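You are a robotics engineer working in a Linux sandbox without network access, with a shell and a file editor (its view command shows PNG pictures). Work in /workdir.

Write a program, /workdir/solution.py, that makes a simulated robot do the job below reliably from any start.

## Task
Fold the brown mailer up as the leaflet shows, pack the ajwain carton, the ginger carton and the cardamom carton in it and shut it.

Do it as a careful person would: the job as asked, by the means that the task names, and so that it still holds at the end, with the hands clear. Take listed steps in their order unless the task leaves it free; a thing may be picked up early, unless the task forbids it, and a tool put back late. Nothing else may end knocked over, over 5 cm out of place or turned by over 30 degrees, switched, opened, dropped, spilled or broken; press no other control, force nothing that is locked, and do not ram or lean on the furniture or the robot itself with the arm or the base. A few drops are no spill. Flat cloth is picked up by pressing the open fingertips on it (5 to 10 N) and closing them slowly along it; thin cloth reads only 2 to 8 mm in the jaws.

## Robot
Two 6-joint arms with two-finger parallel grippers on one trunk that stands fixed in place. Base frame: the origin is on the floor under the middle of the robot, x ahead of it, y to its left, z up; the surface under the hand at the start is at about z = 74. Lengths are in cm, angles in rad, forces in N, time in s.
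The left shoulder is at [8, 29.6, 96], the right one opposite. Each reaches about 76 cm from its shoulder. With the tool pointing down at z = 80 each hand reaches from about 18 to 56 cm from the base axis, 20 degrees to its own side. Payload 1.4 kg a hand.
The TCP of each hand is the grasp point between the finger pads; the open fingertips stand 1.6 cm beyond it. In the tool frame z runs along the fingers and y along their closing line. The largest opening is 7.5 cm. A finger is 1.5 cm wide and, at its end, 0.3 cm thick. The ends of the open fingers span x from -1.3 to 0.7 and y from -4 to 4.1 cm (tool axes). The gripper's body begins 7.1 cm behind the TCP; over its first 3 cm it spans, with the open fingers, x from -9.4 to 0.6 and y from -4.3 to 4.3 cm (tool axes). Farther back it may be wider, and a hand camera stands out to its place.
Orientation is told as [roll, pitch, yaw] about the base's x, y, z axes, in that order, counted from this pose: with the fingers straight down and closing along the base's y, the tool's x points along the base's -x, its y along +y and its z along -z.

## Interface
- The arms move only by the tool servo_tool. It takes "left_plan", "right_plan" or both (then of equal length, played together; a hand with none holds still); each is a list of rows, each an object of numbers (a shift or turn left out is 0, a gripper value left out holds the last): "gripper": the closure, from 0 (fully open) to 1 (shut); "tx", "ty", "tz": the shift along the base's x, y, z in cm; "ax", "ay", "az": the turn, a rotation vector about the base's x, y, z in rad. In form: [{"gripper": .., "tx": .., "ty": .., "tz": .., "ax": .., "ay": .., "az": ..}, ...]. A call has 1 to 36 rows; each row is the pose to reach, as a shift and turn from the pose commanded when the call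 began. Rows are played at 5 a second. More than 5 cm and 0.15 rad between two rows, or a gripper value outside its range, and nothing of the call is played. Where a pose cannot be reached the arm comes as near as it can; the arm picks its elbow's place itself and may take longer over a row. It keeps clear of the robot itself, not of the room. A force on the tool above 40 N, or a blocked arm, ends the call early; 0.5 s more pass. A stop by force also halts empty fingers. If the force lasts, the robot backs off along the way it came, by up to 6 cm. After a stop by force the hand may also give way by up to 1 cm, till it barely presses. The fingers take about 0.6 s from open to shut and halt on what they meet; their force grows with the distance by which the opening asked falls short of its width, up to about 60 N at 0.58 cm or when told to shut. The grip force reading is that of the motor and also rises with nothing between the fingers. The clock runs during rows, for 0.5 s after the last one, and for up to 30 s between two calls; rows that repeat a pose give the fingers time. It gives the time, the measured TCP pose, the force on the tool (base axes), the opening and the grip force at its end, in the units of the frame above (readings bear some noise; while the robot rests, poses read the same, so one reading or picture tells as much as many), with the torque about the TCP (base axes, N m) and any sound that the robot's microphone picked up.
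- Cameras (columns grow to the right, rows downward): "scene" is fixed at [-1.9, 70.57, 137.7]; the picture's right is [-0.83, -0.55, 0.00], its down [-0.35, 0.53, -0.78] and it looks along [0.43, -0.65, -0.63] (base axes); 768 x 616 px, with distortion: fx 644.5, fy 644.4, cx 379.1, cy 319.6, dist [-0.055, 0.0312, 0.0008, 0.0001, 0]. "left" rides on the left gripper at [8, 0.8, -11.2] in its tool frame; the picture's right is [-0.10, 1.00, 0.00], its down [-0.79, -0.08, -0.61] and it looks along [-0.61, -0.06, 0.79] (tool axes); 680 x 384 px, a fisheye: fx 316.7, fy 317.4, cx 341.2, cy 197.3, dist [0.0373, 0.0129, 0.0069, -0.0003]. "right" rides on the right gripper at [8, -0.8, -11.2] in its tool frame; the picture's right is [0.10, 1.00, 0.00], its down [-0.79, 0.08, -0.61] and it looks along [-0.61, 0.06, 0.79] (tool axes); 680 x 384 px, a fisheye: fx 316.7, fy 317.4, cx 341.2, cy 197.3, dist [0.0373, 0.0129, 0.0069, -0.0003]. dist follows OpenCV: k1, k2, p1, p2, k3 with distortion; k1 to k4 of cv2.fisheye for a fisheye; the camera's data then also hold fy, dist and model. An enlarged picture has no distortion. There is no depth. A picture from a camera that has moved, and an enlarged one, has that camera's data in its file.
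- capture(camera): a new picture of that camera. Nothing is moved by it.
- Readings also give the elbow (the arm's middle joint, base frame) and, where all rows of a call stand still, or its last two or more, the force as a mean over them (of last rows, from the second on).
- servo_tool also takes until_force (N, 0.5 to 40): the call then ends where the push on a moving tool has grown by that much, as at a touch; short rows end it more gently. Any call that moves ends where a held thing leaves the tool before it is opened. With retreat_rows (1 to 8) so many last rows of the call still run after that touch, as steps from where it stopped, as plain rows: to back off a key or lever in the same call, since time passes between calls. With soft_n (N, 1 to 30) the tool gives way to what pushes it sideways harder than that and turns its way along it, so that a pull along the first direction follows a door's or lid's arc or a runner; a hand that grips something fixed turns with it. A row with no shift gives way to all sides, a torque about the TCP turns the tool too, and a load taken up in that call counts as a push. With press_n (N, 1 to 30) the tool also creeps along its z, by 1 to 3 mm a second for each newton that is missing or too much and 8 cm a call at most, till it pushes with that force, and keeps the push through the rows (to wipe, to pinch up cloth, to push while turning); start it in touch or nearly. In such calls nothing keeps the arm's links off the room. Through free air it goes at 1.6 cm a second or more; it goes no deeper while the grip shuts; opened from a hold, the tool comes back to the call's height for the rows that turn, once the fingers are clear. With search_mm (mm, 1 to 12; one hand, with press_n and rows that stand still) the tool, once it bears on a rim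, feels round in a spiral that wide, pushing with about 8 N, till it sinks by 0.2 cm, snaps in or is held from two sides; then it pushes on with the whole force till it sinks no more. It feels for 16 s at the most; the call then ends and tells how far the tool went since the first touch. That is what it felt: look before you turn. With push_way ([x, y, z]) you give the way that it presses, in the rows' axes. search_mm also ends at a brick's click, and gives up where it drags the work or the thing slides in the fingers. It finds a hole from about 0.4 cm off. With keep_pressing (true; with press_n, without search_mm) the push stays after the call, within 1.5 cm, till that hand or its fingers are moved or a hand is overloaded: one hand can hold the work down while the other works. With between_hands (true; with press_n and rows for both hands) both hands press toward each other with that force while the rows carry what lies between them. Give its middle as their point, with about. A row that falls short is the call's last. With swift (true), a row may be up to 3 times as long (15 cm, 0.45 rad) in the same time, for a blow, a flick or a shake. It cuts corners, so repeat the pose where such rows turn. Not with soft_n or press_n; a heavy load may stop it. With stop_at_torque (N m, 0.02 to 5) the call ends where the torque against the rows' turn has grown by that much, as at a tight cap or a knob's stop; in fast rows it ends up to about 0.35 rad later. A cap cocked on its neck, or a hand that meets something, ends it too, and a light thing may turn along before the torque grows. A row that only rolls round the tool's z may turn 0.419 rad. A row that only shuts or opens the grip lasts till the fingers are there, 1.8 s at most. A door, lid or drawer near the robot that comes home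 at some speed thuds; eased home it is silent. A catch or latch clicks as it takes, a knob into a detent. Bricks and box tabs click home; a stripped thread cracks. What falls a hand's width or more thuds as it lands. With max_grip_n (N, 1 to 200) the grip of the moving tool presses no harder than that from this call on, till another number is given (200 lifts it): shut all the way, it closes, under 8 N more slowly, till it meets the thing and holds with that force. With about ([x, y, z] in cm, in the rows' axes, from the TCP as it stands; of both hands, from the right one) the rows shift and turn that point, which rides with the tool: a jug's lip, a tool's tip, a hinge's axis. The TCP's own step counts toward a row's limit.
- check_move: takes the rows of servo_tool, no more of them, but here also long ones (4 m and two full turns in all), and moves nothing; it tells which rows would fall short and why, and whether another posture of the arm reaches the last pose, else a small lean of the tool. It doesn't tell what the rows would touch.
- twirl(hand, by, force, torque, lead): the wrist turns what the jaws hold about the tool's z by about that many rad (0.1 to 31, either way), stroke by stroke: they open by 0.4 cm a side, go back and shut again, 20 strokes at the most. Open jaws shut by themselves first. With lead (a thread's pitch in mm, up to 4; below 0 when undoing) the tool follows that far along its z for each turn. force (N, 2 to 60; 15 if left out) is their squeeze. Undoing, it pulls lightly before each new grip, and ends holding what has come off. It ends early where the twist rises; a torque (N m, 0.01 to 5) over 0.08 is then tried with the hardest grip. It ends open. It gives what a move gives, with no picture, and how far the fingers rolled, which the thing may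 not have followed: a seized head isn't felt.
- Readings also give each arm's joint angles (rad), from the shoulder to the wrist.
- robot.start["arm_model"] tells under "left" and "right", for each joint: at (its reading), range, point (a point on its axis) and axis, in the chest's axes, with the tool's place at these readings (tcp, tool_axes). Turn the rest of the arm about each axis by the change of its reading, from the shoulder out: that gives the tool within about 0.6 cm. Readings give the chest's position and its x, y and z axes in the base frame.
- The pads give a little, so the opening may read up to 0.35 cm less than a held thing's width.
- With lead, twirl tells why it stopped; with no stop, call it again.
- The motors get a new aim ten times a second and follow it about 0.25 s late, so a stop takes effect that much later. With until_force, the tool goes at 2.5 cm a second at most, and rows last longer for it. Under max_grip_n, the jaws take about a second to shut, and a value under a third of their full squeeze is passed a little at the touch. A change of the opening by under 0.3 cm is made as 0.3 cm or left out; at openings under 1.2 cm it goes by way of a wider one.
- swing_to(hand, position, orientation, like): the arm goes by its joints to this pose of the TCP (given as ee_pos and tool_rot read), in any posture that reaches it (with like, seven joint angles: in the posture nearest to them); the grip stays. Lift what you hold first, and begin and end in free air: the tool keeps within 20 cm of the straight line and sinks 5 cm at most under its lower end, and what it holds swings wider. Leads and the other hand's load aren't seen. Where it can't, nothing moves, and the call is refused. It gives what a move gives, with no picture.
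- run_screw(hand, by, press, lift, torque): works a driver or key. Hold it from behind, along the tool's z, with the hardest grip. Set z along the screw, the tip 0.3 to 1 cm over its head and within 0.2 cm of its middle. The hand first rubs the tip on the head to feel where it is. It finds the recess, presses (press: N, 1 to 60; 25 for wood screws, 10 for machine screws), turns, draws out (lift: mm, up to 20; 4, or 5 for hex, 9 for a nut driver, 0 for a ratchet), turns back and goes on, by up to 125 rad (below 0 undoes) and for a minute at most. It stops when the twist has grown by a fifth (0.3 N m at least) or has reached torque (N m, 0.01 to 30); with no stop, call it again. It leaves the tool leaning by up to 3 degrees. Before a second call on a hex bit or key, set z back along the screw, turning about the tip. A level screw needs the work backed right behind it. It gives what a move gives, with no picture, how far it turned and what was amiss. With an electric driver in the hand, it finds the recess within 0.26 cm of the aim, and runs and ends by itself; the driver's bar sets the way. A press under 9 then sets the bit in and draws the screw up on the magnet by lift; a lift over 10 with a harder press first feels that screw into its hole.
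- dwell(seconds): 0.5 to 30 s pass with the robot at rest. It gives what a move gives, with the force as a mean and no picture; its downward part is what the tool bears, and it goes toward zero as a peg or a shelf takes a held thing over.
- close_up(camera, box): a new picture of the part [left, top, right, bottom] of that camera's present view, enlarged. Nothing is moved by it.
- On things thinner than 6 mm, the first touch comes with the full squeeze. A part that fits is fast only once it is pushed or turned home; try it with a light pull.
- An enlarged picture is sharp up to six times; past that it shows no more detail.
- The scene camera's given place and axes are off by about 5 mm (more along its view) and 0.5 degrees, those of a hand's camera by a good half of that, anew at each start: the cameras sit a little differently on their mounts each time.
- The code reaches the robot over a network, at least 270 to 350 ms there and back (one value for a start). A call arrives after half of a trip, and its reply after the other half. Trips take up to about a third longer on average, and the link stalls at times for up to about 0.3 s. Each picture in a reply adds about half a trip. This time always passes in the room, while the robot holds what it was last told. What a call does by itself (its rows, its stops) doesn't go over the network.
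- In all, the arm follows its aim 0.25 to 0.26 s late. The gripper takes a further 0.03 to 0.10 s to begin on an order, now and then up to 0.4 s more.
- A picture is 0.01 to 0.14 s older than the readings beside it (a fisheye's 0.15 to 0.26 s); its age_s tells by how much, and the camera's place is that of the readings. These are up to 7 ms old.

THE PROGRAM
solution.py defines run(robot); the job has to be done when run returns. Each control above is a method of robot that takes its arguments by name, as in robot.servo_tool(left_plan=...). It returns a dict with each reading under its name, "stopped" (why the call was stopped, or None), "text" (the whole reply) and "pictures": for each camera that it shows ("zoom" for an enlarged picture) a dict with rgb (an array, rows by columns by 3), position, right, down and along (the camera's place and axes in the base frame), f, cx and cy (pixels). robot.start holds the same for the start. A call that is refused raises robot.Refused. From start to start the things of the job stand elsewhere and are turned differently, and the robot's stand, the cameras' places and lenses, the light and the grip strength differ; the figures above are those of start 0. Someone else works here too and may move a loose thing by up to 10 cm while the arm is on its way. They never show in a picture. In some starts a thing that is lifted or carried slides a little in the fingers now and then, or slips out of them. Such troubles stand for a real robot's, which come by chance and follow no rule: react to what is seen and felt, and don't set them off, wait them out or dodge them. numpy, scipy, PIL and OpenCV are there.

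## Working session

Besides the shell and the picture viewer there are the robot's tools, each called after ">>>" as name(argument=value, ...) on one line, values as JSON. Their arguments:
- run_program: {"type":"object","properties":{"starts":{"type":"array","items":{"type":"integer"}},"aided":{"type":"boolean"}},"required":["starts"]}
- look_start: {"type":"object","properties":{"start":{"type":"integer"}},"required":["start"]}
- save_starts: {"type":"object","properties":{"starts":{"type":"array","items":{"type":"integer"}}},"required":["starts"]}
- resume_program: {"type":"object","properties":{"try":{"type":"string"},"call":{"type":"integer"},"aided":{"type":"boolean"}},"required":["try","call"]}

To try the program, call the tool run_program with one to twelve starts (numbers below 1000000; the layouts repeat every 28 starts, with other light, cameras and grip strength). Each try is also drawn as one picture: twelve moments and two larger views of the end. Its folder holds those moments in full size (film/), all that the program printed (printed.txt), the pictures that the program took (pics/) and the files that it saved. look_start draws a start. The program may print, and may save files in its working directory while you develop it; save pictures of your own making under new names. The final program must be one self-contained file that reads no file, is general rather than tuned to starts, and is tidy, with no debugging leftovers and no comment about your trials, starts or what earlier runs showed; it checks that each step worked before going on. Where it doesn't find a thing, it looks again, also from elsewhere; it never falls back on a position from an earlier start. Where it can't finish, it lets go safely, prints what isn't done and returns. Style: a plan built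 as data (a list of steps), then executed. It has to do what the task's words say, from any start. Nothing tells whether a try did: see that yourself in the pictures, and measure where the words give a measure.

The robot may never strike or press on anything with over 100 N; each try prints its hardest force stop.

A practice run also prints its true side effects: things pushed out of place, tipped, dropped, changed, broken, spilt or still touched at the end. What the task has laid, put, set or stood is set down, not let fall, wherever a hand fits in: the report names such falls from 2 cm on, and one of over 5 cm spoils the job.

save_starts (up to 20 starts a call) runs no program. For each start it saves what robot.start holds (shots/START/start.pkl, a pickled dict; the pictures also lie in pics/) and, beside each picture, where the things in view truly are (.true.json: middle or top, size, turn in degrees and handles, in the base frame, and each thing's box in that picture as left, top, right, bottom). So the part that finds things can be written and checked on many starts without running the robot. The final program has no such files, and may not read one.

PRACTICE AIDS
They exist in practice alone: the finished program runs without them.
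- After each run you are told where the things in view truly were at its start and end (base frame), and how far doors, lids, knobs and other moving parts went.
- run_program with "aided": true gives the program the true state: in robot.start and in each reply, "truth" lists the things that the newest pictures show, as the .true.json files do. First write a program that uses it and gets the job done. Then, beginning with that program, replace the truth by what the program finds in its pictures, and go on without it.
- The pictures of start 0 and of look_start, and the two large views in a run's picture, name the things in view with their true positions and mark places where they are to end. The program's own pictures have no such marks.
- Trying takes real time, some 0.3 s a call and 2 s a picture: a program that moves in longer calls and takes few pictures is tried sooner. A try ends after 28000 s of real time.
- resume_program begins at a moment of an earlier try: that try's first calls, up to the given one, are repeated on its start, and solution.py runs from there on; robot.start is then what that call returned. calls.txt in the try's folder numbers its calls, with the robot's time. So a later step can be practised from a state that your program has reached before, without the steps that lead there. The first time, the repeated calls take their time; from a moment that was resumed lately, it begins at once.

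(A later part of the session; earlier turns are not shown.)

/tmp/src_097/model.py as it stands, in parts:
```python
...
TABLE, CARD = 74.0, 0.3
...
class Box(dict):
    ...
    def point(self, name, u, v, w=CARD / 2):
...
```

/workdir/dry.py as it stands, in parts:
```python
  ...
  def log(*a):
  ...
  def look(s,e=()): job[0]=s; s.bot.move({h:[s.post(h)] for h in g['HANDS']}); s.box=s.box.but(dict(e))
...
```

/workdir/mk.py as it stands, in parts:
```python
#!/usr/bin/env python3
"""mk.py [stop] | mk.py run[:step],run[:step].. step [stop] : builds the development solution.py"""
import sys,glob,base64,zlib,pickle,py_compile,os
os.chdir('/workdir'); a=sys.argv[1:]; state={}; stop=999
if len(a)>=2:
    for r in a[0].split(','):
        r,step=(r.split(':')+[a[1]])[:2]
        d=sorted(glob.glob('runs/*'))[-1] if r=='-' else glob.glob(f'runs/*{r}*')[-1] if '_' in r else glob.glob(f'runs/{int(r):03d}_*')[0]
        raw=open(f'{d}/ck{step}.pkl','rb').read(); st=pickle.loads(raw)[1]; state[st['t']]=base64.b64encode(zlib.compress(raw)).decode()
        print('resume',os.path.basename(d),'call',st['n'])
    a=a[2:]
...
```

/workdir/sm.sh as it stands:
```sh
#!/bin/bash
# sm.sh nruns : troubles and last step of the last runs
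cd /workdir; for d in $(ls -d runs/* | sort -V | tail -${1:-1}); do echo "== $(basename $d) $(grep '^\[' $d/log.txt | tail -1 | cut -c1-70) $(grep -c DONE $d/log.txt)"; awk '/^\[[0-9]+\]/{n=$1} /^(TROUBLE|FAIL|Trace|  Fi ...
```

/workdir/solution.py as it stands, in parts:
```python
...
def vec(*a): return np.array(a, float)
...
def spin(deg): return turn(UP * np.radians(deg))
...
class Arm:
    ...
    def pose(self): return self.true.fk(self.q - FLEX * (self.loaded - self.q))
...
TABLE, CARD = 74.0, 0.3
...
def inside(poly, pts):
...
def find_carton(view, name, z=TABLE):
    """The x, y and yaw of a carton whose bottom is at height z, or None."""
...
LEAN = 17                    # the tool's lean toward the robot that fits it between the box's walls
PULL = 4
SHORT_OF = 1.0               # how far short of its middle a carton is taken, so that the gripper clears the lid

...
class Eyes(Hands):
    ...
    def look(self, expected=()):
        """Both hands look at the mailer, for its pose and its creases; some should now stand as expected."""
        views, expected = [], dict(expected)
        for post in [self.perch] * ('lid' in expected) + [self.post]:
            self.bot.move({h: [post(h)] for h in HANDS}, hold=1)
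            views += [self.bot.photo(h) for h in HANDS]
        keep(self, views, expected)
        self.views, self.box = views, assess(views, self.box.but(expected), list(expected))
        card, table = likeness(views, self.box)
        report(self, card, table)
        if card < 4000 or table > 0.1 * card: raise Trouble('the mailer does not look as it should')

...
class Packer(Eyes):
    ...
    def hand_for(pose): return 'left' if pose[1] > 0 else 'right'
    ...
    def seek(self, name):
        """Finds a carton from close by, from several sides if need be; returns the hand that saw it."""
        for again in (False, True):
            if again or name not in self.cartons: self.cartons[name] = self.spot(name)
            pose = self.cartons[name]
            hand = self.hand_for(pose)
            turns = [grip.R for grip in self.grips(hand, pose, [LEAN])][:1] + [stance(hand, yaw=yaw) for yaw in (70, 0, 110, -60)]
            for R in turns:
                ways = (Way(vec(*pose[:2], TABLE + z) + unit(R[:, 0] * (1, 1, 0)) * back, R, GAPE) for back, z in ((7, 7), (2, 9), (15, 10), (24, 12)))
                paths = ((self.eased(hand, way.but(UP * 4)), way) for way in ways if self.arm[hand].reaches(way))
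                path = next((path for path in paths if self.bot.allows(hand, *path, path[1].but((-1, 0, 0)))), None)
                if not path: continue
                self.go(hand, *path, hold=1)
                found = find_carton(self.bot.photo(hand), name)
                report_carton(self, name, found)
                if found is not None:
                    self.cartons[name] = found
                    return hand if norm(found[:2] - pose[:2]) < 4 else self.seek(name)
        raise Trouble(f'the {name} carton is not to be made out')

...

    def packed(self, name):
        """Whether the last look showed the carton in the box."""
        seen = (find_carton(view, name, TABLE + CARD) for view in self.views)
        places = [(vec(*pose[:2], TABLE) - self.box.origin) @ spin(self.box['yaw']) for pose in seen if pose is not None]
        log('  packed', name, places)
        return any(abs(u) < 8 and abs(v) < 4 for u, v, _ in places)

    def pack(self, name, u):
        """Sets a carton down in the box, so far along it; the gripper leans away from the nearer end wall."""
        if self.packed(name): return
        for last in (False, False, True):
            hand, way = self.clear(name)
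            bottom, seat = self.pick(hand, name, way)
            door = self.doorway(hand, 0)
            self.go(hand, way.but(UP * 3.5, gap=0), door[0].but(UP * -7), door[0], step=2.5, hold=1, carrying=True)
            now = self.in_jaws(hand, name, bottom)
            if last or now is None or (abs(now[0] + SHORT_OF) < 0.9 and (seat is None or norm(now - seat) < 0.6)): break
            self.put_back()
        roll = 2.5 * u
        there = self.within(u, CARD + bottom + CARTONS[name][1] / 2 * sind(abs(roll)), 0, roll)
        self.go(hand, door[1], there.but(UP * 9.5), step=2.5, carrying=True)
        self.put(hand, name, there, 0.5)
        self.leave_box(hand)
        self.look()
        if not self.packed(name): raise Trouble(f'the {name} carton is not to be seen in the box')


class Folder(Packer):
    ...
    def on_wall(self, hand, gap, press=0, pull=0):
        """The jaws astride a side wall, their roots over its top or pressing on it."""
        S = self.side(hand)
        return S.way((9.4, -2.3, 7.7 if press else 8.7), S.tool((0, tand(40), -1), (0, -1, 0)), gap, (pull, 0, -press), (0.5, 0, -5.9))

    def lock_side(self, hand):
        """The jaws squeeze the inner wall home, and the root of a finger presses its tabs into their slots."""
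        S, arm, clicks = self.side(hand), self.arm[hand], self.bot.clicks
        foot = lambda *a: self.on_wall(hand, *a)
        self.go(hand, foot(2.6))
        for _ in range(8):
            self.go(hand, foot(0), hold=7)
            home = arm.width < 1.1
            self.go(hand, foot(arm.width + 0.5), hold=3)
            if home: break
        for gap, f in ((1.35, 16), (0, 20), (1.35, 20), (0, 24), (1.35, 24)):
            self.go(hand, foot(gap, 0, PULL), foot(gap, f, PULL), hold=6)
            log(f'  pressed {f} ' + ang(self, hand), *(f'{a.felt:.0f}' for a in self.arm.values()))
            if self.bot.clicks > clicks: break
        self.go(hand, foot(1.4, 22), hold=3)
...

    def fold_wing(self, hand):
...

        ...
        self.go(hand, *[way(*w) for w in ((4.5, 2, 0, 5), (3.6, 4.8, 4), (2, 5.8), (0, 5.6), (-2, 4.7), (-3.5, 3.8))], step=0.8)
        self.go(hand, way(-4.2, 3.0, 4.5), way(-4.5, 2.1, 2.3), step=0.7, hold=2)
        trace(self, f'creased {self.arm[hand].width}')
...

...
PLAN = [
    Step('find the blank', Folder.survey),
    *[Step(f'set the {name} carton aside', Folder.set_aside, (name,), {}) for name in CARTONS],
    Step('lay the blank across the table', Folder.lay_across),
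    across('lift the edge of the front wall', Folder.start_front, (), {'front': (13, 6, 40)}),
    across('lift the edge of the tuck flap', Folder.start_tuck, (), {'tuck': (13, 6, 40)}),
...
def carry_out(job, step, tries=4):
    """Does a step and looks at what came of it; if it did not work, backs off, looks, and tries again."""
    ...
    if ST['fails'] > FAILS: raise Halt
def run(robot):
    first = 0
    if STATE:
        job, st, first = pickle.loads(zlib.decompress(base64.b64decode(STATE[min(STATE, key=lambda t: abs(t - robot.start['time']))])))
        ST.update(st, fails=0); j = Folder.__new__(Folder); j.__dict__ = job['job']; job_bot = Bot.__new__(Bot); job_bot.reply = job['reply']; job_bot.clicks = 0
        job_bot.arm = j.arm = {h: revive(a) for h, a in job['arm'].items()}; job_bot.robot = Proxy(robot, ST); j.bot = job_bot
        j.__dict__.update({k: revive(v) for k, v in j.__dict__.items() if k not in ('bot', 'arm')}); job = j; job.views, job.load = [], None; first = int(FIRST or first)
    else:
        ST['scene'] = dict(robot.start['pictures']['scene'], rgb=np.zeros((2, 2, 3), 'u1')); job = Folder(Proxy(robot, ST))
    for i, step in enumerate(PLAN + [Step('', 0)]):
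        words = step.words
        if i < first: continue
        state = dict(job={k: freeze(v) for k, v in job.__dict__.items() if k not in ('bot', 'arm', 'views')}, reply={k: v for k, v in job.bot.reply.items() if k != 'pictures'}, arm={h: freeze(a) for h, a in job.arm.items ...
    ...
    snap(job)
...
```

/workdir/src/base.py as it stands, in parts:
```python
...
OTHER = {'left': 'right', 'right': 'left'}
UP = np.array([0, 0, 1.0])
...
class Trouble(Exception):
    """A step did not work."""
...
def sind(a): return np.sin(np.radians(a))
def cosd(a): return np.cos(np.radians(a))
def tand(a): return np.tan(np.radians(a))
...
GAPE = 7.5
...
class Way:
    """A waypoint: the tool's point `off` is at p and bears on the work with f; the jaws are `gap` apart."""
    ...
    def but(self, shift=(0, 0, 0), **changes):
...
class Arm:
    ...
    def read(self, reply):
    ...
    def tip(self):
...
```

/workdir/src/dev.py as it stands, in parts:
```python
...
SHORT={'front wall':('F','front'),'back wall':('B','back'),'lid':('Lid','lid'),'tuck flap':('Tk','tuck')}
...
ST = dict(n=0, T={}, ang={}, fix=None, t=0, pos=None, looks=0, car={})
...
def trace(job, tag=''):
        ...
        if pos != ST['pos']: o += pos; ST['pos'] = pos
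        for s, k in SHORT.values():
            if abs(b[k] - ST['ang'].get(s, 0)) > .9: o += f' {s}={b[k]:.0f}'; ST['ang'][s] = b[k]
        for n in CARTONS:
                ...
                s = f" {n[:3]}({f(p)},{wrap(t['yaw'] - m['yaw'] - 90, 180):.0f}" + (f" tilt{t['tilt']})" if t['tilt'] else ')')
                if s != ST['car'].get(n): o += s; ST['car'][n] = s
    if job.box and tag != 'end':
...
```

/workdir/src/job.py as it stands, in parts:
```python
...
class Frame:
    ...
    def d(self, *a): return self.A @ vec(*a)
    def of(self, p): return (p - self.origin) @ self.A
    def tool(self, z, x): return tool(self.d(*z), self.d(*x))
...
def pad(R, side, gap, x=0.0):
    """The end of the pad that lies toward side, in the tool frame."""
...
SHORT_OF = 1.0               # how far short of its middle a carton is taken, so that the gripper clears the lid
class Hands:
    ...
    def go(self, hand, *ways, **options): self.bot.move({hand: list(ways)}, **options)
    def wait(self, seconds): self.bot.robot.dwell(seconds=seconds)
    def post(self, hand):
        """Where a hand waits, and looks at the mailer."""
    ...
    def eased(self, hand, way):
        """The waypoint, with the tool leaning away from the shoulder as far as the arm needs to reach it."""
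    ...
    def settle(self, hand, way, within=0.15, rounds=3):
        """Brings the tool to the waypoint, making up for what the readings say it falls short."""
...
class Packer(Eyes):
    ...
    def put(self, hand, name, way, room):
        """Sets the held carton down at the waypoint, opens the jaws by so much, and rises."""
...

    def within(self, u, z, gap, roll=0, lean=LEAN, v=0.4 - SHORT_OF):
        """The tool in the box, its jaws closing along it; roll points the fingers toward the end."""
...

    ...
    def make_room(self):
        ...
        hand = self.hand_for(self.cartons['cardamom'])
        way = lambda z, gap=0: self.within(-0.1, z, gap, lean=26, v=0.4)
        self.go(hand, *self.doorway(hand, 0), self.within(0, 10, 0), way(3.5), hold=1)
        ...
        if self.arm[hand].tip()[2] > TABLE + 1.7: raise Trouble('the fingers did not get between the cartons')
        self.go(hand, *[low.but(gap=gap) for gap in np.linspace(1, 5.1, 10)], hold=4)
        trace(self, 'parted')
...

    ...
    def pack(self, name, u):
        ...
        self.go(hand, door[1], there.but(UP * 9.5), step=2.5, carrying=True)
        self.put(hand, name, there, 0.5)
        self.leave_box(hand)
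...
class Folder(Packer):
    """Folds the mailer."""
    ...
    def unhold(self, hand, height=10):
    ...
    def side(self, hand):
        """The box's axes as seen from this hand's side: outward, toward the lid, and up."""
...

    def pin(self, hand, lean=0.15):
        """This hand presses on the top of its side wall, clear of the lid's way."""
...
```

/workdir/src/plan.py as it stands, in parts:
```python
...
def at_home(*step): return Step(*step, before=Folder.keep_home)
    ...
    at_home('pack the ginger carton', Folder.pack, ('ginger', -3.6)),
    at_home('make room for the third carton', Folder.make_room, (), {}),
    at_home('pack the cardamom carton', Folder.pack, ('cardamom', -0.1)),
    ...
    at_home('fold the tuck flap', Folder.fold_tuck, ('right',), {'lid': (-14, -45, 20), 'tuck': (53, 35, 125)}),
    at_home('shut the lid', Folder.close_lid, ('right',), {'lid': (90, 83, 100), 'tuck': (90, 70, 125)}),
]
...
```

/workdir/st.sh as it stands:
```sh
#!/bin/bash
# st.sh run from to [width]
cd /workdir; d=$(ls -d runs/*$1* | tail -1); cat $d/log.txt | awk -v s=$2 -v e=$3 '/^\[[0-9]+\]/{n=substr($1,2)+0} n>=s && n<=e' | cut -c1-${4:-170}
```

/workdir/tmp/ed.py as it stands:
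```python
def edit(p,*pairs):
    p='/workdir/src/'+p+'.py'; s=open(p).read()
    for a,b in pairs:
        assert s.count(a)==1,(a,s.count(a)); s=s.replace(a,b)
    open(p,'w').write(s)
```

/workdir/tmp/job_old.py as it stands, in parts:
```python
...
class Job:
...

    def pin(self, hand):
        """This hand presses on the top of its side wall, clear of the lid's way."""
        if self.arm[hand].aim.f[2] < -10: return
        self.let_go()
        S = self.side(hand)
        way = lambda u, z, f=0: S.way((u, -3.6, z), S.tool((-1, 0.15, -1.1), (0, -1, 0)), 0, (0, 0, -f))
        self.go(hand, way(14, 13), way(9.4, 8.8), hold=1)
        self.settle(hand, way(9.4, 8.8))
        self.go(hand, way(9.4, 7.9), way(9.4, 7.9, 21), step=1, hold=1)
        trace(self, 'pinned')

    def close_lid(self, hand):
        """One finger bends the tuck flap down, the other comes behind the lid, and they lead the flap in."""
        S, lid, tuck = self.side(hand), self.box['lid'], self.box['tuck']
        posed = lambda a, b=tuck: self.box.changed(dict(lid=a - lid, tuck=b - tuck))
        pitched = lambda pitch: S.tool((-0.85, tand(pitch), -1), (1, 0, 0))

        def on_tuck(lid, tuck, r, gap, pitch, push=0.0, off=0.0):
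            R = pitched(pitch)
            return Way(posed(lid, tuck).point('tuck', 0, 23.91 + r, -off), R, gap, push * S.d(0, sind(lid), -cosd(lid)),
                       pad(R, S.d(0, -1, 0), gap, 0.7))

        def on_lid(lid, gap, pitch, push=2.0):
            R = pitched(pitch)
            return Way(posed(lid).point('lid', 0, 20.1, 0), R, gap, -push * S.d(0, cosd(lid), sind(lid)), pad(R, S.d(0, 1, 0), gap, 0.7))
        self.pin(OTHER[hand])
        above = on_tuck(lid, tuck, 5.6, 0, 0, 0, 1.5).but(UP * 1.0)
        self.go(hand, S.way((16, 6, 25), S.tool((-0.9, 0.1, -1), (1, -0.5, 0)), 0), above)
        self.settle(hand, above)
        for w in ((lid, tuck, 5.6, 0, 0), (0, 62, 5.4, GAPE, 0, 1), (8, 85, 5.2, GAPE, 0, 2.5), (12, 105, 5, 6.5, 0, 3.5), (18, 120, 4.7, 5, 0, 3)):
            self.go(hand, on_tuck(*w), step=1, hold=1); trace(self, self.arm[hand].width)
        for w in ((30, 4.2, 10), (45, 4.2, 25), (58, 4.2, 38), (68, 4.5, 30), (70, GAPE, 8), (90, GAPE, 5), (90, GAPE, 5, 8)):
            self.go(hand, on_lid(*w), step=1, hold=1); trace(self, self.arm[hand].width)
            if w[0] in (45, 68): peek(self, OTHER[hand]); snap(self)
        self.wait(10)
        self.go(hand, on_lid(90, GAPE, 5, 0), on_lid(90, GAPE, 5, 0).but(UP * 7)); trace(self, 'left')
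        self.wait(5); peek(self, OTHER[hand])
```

View /workdir/tmp/a.jpg

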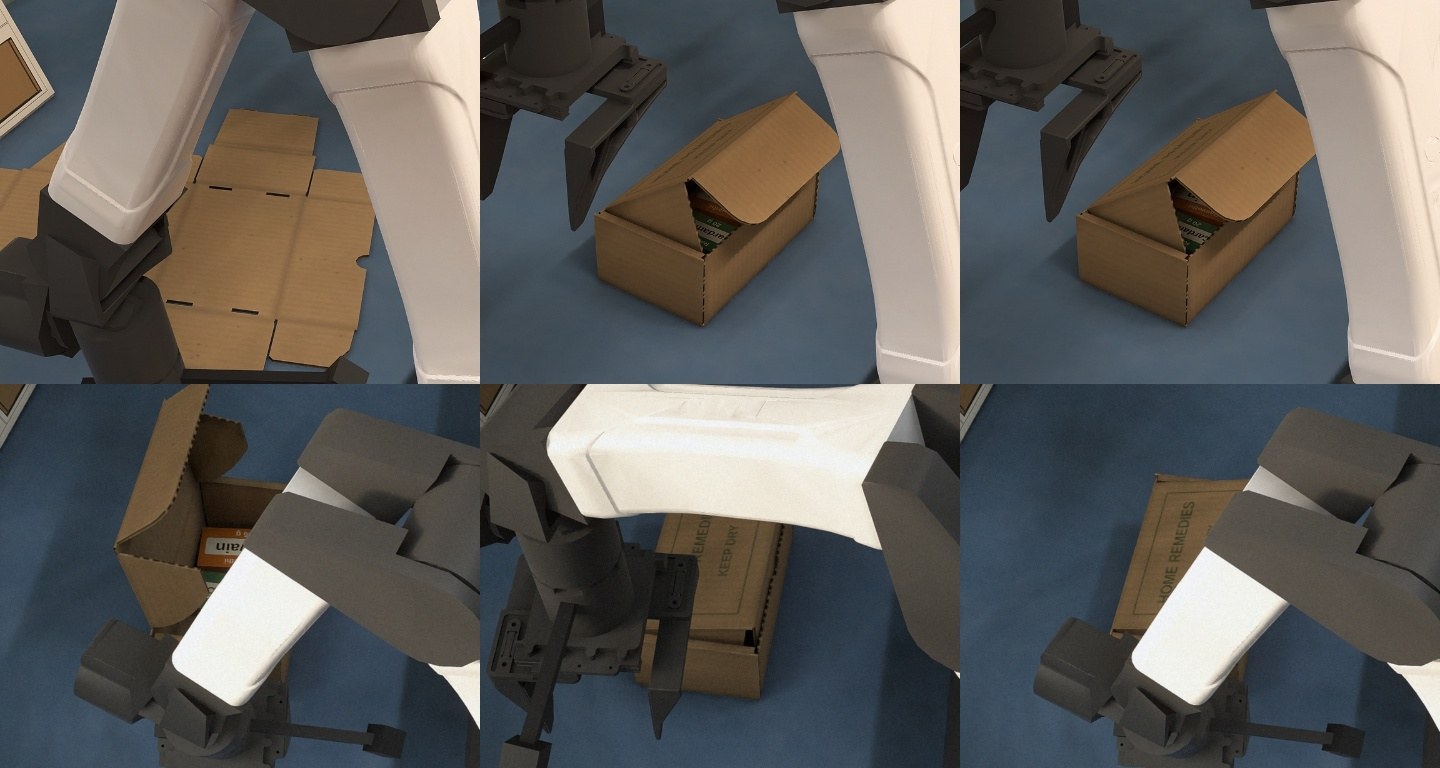

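```bash
cd /workdir && python3 - <<'EOF'
import sys; sys.path.insert(0,'tmp')
from ed import edit
s=open('src/job.py').read()
a=s.index('    def pin(self, hand')
s=s[:a]+'''    def pin(self, hand):
        """This hand presses on the top of its side wall, clear of the lid's way."""
        S, u = self.side(hand), 9.2
        way = lambda u, z, f=0: S.way((u, -3.6, z), S.tool((-1, 0.15, -1.1), (0, -1, 0)), 0, (0, 0, -f))
        self.go(hand, way(18, 14))
        for _ in range(3):
            self.go(hand, way(u, 8.8), hold=1)
            self.settle(hand, way(u, 8.8))
            self.go(hand, way(u, 7.9), way(u, 7.9, 8), step=1, hold=1)
            if self.arm[hand].tip()[2] > TABLE + 7: self.go(hand, way(u, 7.9, 19), hold=1)
            trace(self, 'pinned')
            out, _, height = S.of(self.arm[hand].tip())
            if height > 7: return
            self.go(hand, way(out, height), way(out + 2, 10))
            u -= 0.35 * np.sign(out - u)
        raise Trouble('the finger does not stay on the side wall')

    def on_lid(self, hand, lid, gap, pitch, push):
        """The far finger bears on the back of the lid."""
        S = self.side(hand)
        p, R = self.box.but(dict(lid=lid)).point('lid', 0, 20.1, 0), S.tool((-0.85, tand(pitch), -1), (1, 0, 0))
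        return Way(p, R, gap, -push * S.d(0, cosd(lid), sind(lid)), pad(R, S.d(0, 1, 0), gap, 0.7))

    def lead_in(self, hand):
        """One finger bends the tuck flap down, the other comes behind the lid, and they lead the flap into the box."""
        S, lid, tuck = self.side(hand), self.box['lid'], self.box['tuck']

        def on_tuck(lid, tuck, r, gap, push=0.0, off=0.0):
            p = self.box.but(dict(lid=lid, tuck=tuck)).point('tuck', 0, 23.91 + r, -off)
            R = self.on_lid(hand, lid, gap, np.clip(lid - 20, 0, 25), 0).R
            return Way(p, R, gap, push * S.d(0, sind(lid), -cosd(lid)), pad(R, S.d(0, -1, 0), gap, 0.7))
        self.pin(OTHER[hand])
        above = self.eased(hand, on_tuck(lid, tuck, 5.6, 0, 0, 1.5).but(UP))
        self.go(hand, S.way((16, 4, 25), S.tool((-0.9, 0.1, -1), (1, -0.5, 0)), 0), above)
        self.settle(hand, above)
        self.go(hand, on_tuck(lid, tuck, 5.6, 0), step=1, hold=1)
        for least, back, *knot in ((0, 0, 62, 5.4, GAPE, 1), (8, 5, 85, 5.2, GAPE, 2.5), (12, 10, 105, 5, 6.5, 3.5), (18, 12, 120, 4.7, 5, 3)):
            self.go(hand, on_tuck(max(least, lid - back), *knot), step=1, hold=1)
            trace(self)
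        knots = (30, 4.2, 10, 2.5), (45, 4.2, 25, 3), (58, 4.2, 34, 3.5), (67, 4.4, 30, 4)
        ways = [self.on_lid(hand, *knot) for knot in knots if knot[0] > lid - 12]
        self.go(hand, *ways, step=1, hold=2)
        trace(self)
        self.settle(hand, ways[-1], 0.4)
        trace(self)
        extra = self.arm[hand].aim.p - ways[-1].p
        self.go(hand, *[self.on_lid(hand, *knot).but(extra) for knot in ((69, 4.6, 18, 4), (72, 6, 8, 4), (76, GAPE, 5, 4))], step=1, hold=1)
        trace(self)
        self.unhold(OTHER[hand], 3)
        self.go(OTHER[hand], self.arm[OTHER[hand]].aim.but(S.d(-9, -2, 4)))

    def close_lid(self, hand):
        """Leads the tuck flap in, and presses the lid home."""
        way = lambda lid, push: self.on_lid(hand, lid, GAPE, 5, push)
        if self.box['lid'] < 68: self.lead_in(hand)
        else: self.go(hand, way(65, 0).but(UP * 5), way(self.box['lid'], 0))
        for push in (5, 9, 13):
            self.go(hand, way(90, push), step=1, hold=3)
            trace(self, 'shut')
            home = self.arm[hand].tip()[2] < way(86, 0).p[2]
            if home and push > 5: break
        self.wait(8)
        self.go(hand, way(90, 0), way(90, 0).but(UP * 8), self.post(hand))
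        if not home: raise Trouble('the lid does not go all the way down')
'''
open('src/job.py','w').write(s)
edit('job',
("self.within(-0.1, z, gap, lean=26, v=0.4)","self.within(-0.1, z, gap, lean=26, v=1.3)"),
("np.linspace(1, 5.1, 10)","np.linspace(1, 5.2, 10)"),
("self.put(hand, name, there, 0.5)","self.put(hand, name, there, 0.35)"),
("v=0.4 - SHORT_OF):","v=0.2 - SHORT_OF):"))
edit('plan',("at_home('make room for the third carton', Folder.make_room, (), {}),","at_home('make room for the third carton', Folder.make_room),"),
("{'lid': (90, 83, 100), 'tuck': (90, 70, 125)}","{'lid': (90, 80, 100), 'tuck': (90, 70, 125)}"))
edit('dev',("        for s, k in SHORT.values():\n            if abs(b[k] - ST['ang']","        for s, k in SHORT.values():\n            if abs(b[k] - ST['ang']"),
("if s != ST['car'].get(n): o += s; ST['car'][n] = s","if s != ST['car'].get(n) and (tag in ('put', 'parted', 'fail') or tag == 'end' and not b['left wing'] > 20): o += s; ST['car'][n] = s"))
EOF
./mk.py && ./dry.py 0 && FAILS=1 ./mk.py 098_start0:26,098_start21:21,098_start5:26 0
```

```text
0 last 26 926s ajw[42 46] gin[54 46] car[ 38 -46]
resume 098_start0 call 551
resume 098_start21 call 423
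resume 098_start5 call 555
```

>>> resume_program(try="098_start0", call=551, aided=true)

```text
start 0: the program ran to its end; ended at 1233 s after 34 calls; force stops 0; side effects: none; picture: runs/099_start0/film.png
truly, at the start (base frame, cm): brown mailer middle [43.7, 1.6, 74.1], turned -68.0 degrees; ajwain carton middle [25.9, 29.6, 74.8], turned 24.0 degrees; brown mailer inside top [44.1, 1.7, 74.3], turned -68.0 degrees; ginger carton middle [31.0, 40.2, 74.8], turned -130.0 degrees; cardamom carton middle [35.0, -31.8, 74.8], turned 28.0 degrees; brown mailer left inner wall middle [35.6, 21.4, 74.1], turned to 0.0 degrees (shut 90.0, open 0.0); brown mailer left wall top middle [37.1, 17.8, 74.1], turned to 0.0 degrees (shut 90.0, open 0.0); brown mailer left outer wall middle [38.6, 14.1, 74.1], turned to -0.0 degrees (shut 90.0, open 0.0); brown mailer left front ear middle [30.7, 9.2, 74.1], turned to -0.0 degrees (shut 90.0, open 0.0); brown mailer left back ear middle [47.6, 16.2, 74.1], turned to 0.0 degrees (shut 90.0, open 0.0); brown mailer left lid wing middle [56.4, 19.1, 74.1], turned to 0.0 degrees (shut 90.0, open 0.0); brown mailer front wall middle [35.2, -1.9, 74.1], turned to 0.0 degrees (shut 90.0, open 0.0); brown mailer right front ear middle [39.8, -13.0, 74.1], turned to -0.0 degrees (shut 90.0, open 0.0); brown mailer back wall middle [52.4, 5.1, 74.1], turned to -0.0 degrees (shut 90.0, open 0.0); brown mailer right inner wall middle [51.9, -18.2, 74.1], turned to 0.0 degrees (shut 90.0, open 0.0); brown mailer right wall top middle [50.4, -14.6, 74.1], turned to 0.0 degrees (shut 90.0, open 0.0)
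truly, at the end (base frame, cm): brown mailer middle [42.0, -0.4, 74.1], turned -91.0 degrees; brown mailer right wall top middle [41.8, -9.9, 81.4], turned to 91.0 degrees (shut 90.0, open 0.0); brown mailer left wall top middle [42.1, 9.2, 81.4], turned to 93.3 degrees (shut 90.0, open 0.0); brown mailer left front ear middle [39.0, 9.2, 77.7], turned to 89.5 degrees (shut 90.0, open 0.0); brown mailer left outer wall middle [42.1, 9.5, 77.8], turned to 89.6 degrees (shut 90.0, open 0.0); brown mailer right outer wall middle [41.8, -10.2, 77.8], turned to 89.6 degrees (shut 90.0, open 0.0); brown mailer left inner wall middle [42.1, 8.8, 77.8], turned to 86.2 degrees (shut 90.0, open 0.0); brown mailer left lid wing middle [42.3, 8.3, 78.6], turned to 90.9 degrees (shut 90.0, open 0.0); brown mailer right inner wall middle [41.8, -9.5, 77.8], turned to 88.5 degrees (shut 90.0, open 0.0); brown mailer right lid wing middle [42.0, -9.0, 78.5], turned to 92.2 degrees (shut 90.0, open 0.0); brown mailer lid middle [42.0, -0.4, 81.3], turned to 91.0 degrees (shut 90.0, open 0.0); brown mailer front wall middle [36.3, -0.3, 77.8], turned to 89.4 degrees (shut 90.0, open 0.0); brown mailer tuck flap middle [36.6, -0.3, 77.8], turned to 88.6 degrees (shut 90.0, open 0.0); brown mailer back wall middle [47.6, -0.4, 77.8], turned to 90.9 degrees (shut 90.0, open 0.0)
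truly, parts that move: brown mailer left inner wall turns from 90 (shut) to 0 (open) degrees: 0 at the start, 0 to 109.7 on the way, 86.2 at the end; brown mailer left wall top turns from 90 (shut) to 0 (open) degrees: 0 at the start, 0 to 99.3 on the way, 93.3 at the end; brown mailer left outer wall turns from 90 (shut) to 0 (open) degrees: -0 at the start, -0 to 90.3 on the way, 89.6 at the end; brown mailer left front ear turns from 90 (shut) to 0 (open) degrees: -0 at the start, -40.8 to 155.5 on the way, 89.5 at the end; brown mailer left back ear turns from 90 (shut) to 0 (open) degrees: 0 at the start, -69.9 to 153.1 on the way, 89.5 at the end; brown mailer left lid wing turns from 90 (shut) to 0 (open) degrees: 0 at the start, -5.9 to 156 on the way, 90.9 at the end; brown mailer front wall turns from 90 (shut) to 0 (open) degrees: 0 at the start, 0 to 150.3 on the way, 89.4 at the end; brown mailer right front ear turns from 90 (shut) to 0 (open) degrees: -0 at the start, -40.8 to 158.6 on the way, 89.5 at the end
```

>>> resume_program(try="098_start21", call=423, aided=true)

```text
start 21: the program ran to its end; ended at 1157 s after 111 calls; force stops 0; side effects: none; picture: runs/100_start21/film.png
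truly, at the start (base frame, cm): brown mailer middle [44.2, -9.6, 74.1], turned -24.0 degrees; ajwain carton middle [23.2, 13.3, 74.8], turned 24.0 degrees; brown mailer inside top [44.4, -9.2, 74.3], turned -24.0 degrees; ginger carton middle [25.4, 33.5, 74.8], turned -61.0 degrees; cardamom carton middle [22.4, -41.4, 74.8], turned -121.0 degrees; brown mailer front wall middle [40.4, -18.0, 74.1], turned to 0.0 degrees (shut 90.0, open 0.0); brown mailer left inner wall middle [24.7, -0.8, 74.1], turned to 0.0 degrees (shut 90.0, open 0.0); brown mailer left wall top middle [28.2, -2.4, 74.1], turned to 0.0 degrees (shut 90.0, open 0.0); brown mailer left front ear middle [29.5, -13.0, 74.1], turned to -0.0 degrees (shut 90.0, open 0.0); brown mailer left outer wall middle [31.9, -4.1, 74.1], turned to -0.0 degrees (shut 90.0, open 0.0); brown mailer left back ear middle [37.0, 3.7, 74.1], turned to 0.0 degrees (shut 90.0, open 0.0); brown mailer left lid wing middle [41.3, 11.9, 74.1], turned to 0.0 degrees (shut 90.0, open 0.0); brown mailer right front ear middle [51.4, -22.8, 74.1], turned to -0.0 degrees (shut 90.0, open 0.0); brown mailer back wall middle [48.0, -1.1, 74.1], turned to -0.0 degrees (shut 90.0, open 0.0); brown mailer right outer wall middle [56.5, -15.1, 74.1], turned to -0.0 degrees (shut 90.0, open 0.0); brown mailer right wall top middle [60.2, -16.7, 74.1], turned to 0.0 degrees (shut 90.0, open 0.0)
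truly, at the end (base frame, cm): brown mailer right wall top middle [39.0, -11.0, 81.4], turned to 91.2 degrees (shut 90.0, open 0.0); brown mailer right front ear middle [35.8, -11.0, 77.7], turned to 89.5 degrees (shut 90.0, open 0.0); brown mailer right outer wall middle [39.0, -11.3, 77.8], turned to 89.6 degrees (shut 90.0, open 0.0); brown mailer left wall top middle [39.0, 8.0, 81.5], turned to 90.0 degrees (shut 90.0, open 0.0); brown mailer right inner wall middle [39.0, -10.6, 77.8], turned to 88.3 degrees (shut 90.0, open 0.0); brown mailer right lid wing middle [39.2, -10.2, 78.5], turned to 90.0 degrees (shut 90.0, open 0.0); brown mailer left outer wall middle [39.0, 8.4, 77.8], turned to 89.6 degrees (shut 90.0, open 0.0); brown mailer left front ear middle [35.8, 8.0, 77.7], turned to 89.5 degrees (shut 90.0, open 0.0); brown mailer left inner wall middle [39.0, 7.6, 77.9], turned to 89.4 degrees (shut 90.0, open 0.0); brown mailer left lid wing middle [39.2, 7.2, 78.5], turned to 90.9 degrees (shut 90.0, open 0.0); brown mailer lid middle [39.0, -1.5, 81.2], turned to 91.5 degrees (shut 90.0, open 0.0); brown mailer front wall middle [33.3, -1.5, 77.8], turned to 89.4 degrees (shut 90.0, open 0.0); brown mailer back wall middle [44.6, -1.5, 77.8], turned to 90.9 degrees (shut 90.0, open 0.0)
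truly, parts that move: brown mailer front wall turns from 90 (shut) to 0 (open) degrees: 0 at the start, 0 to 149.8 on the way, 89.4 at the end; brown mailer left inner wall turns from 90 (shut) to 0 (open) degrees: 0 at the start, 0 to 110.4 on the way, 89.4 at the end; brown mailer left wall top turns from 90 (shut) to 0 (open) degrees: 0 at the start, 0 to 99.6 on the way, 90 at the end; brown mailer left front ear turns from 90 (shut) to 0 (open) degrees: -0 at the start, -39 to 151.8 on the way, 89.5 at the end; brown mailer left outer wall turns from 90 (shut) to 0 (open) degrees: -0 at the start, -0 to 90.3 on the way, 89.6 at the end; brown mailer left back ear turns from 90 (shut) to 0 (open) degrees: 0 at the start, -64.9 to 150.9 on the way, 89.5 at the end; brown mailer left lid wing turns from 90 (shut) to 0 (open) degrees: 0 at the start, -1.7 to 152.6 on the way, 90.9 at the end; brown mailer right front ear turns from 90 (shut) to 0 (open) degrees: -0 at the start, -39 to 155.9 on the way, 89.5 at the end
```

```bash
cd /workdir && ./sm.sh 2; ./st.sh 099 26 26 150; ./st.sh 100 21 22 150 | grep "parted\|put\|end"; ./st.sh 100 26 26 150
```

```text
== 099_start0 [26] shut the lid call 551 t=1165 1
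== 100_start21 [26] shut the lid call 504 t=1092 1
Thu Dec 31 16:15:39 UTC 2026
[26] shut the lid call 551 t=1165
  pinned lt=94 li=86 |l -9.1,-3.4,7.8 P-0,-0,-19
   B=91 Lid=-1 Tk=66 |r 0.1,1.3,20.9 P0,-0,-1
   Lid=8 Tk=90 |r -0.1,-0.7,18.1 P0,0,-3
   Lid=11 Tk=111 |r 0.3,-1.5,15.6 e0.3,-0.7,-0.6 P-0,1,-2
   Lid=14 Tk=126 |r 0.2,-0.9,14.2 e0.2,-0.1,-0.4 P-0,1,-2
STOP stopped in row 9 (right hand): the held thing left the tool; the commanded pose is now the measured one
   M0.0,-0.1 y1 Lid=66 Tk=120 |r 0.2,-0.7,10.4 P-1,-1,-4
  
   Lid=77 Tk=100 |r 0.2,-0.8,9.1 e0.2,0.3,-0.4 P1,-3,-1
  shut M0.1,-0.5 y1 F=89 Lid=91 Tk=88 lt=93 lw=91 |l -18.5,-5.6,14.9 P2,1,-2 |r 0.3,-1.6,7.5 P-0,-0,-5
  shut
  look27 41.0,-0.3,-91 leak0.7 err 0.0,-0.1,-0.2 Lid:85/91 li:90/86 rbe:85/90
  end M-0.1,0 y0
DONE
  parted M0.0,0.3 y-0 ajw(5.4,0.6,1.1,2) gin(-5.8,-0.7,1.1,2) |r -0.2,1.4,1.0 P0,-0,0
  end
  put F=89 car(0.0,0.4,1.1,0) |r 0,-0.9,0.7 P-0,0,-2
  end M-0.2,0.2 y-0 ajw(5.7,0.7,1.1,4) car(0.0,0.4,1.1,1)
[26] shut the lid call 504 t=1092
  pinned |l -9.4,-3.4,7.6 P-0,-0,-19
   B=91 Lid=-1 Tk=64 |r 0.0,1.6,21.0 P0,-1,-1
   Lid=10 Tk=88 |r 0.0,-0.5,18.0 P0,0,-2
   Lid=8 Tk=112 |r 0.3,-1.5,15.5 e0.3,-0.6,-0.6 P-0,1,-2
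   Lid=9 Tk=127 |r 0.1,-0.4,14.5 P-1,1,-3
   Lid=70 Tk=116 |r 0.1,-0.9,10.0 e0.1,-0.2,-0.5 P1,-3,-2
   Tk=112
   Lid=72 Tk=104 |r 0.1,-0.7,9.7 e0.6,-0.2,-0.9 P0,-2,-1
  shut M-0.2,-0.1 y-0 F=89 Lid=92 Tk=88 rw=90 |l -18.4,-5.6,14.7 P1,0,-1 |r 0.1,-1.3,7.5 P0,-0,-4
  shut |r 0.0,-1.3,7.6 P1,-1,-8
  look25 39.4,-1.0,-90 leak1.9 err -0.1,-0.2,0.3 Lid:84/92 lbe:81/90 rbe:86/90
  end M-0.2,0.1 y-0
DONE
```

```bash
cd /workdir && python3 - <<'EOF'
import sys; sys.path.insert(0,'tmp')
from ed import edit
edit('job',
("way(-4.5, 2.1, 2.3), step=0.7","way(-4.4, 2.35, 2.55), step=0.7"),
("table > 0.1 * card","table > 0.15 * card"),
('''        self.look()
        if not self.packed(name): raise Trouble(f'the {name} carton is not to be seen in the box')
''','''        for expected in ({}, {'lid': self.box['lid']}):
            self.look(expected)
            if self.packed(name): return
        raise Trouble(f'the {name} carton is not to be seen in the box')
'''),
('''            pose = self.cartons[name]
            hand = self.hand_for(pose)
            turns''','''            pose = self.cartons[name]
            if self.box['front'] > 60 and self.inside(pose): raise Trouble(f'the {name} carton lies amiss in the box')
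            hand = self.hand_for(pose)
            turns'''),
('''    def packed(self, name):
        """Whether the last look showed the carton in the box."""
        seen = (find_carton(view, name, TABLE + CARD) for view in self.views)
        places = [(vec(*pose[:2], TABLE) - self.box.origin) @ spin(self.box['yaw']) for pose in seen if pose is not None]
        log('  packed', name, places)
        return any(abs(u) < 8 and abs(v) < 4 for u, v, _ in places)
''','''    def inside(self, pose):
        u, v, _ = (vec(*pose[:2], TABLE) - self.box.origin) @ spin(self.box['yaw'])
        return abs(u) < 9 and abs(v) < 5

    def packed(self, name):
        """Whether the last look showed the carton in the box."""
        seen = (find_carton(view, name, TABLE + CARD) for view in self.views)
        return any(pose is not None and self.inside(pose) for pose in seen)
'''),
("PULL = 4\n",""),
("foot(gap, 0, PULL), foot(gap, f, PULL)","foot(gap, 0, 4), foot(gap, f, 4)"),
('''        """The jaws astride a side wall, their roots over its top or pressing on it."""''','''        """The jaws astride a side wall, their roots over its top, or pressing on it and pulling it outward."""'''),
)
open('src/main.py','w').write('''

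def run(robot):
    job = Folder(robot)
    for i, step in enumerate(PLAN):
        try:
            carry_out(job, step)
        except Trouble as why:
            print(f'Stopped, because {why}. Not done:', '; '.join(left.words for left in PLAN[i:]))
            return
    print('The mailer is folded, packed and shut.')
''')
open('fin.py','w').write('''#!/usr/bin/env python3
"""Builds the final solution.py: the sources without their logging lines."""
import re,py_compile,os
os.chdir('/workdir')
src=open('src/head.txt').read()+''.join(open(f'src/{f}.py').read() for f in('base','model','vision','job','plan','main'))
out=[l for l in src.split('\\n') if not re.match(r'\\s*(log|trace|peek|snap|keep|report|report_carton|fail)\\(',l)]
open('solution.py','w').write('\\n'.join(out)); py_compile.compile('solution.py',doraise=True); print(len(out),'lines')
''')
open('src/head.txt','w').write('''"""Folds the mailer, packs the three cartons in it and shuts it.

A model of the mailer's panels is fitted to the hand cameras' pictures. It gives the mailer's pose and the angle of each
crease, and on the flat blank it also calibrates the arms. PLAN, at the end, lists the steps; each is checked by a new look.
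"""
''')
EOF
chmod +x fin.py && ./fin.py && grep -n "log(\|trace(\|ang(" solution.py; python3 -m pyflakes solution.py 2>&1 | head; FAILS=7 ./mk.py && ./dry.py 3 9 19 | cut -c1-150
```

```text
1465 lines
418:    r, g, b = np.moveaxis(np.log(rgb + 4.0), -1, 0)
599:        pale = np.log(near.min(2) + 8)
python3.13: No module named pyflakes
3 last 26 903s ajw[46 46] car[ 52 -43] 
    ('1', 'left', 'stand') (-0.9, array([23., 34., 79.])) 
    ('20', 'left', 'stand') (-0.7, array([33., 41., 78.]))
9 last 26 926s ajw[38 46] gin[50 46] car[ 38 -46]
19 last 26 892s gin[54 46] car[ 38 -46]
```

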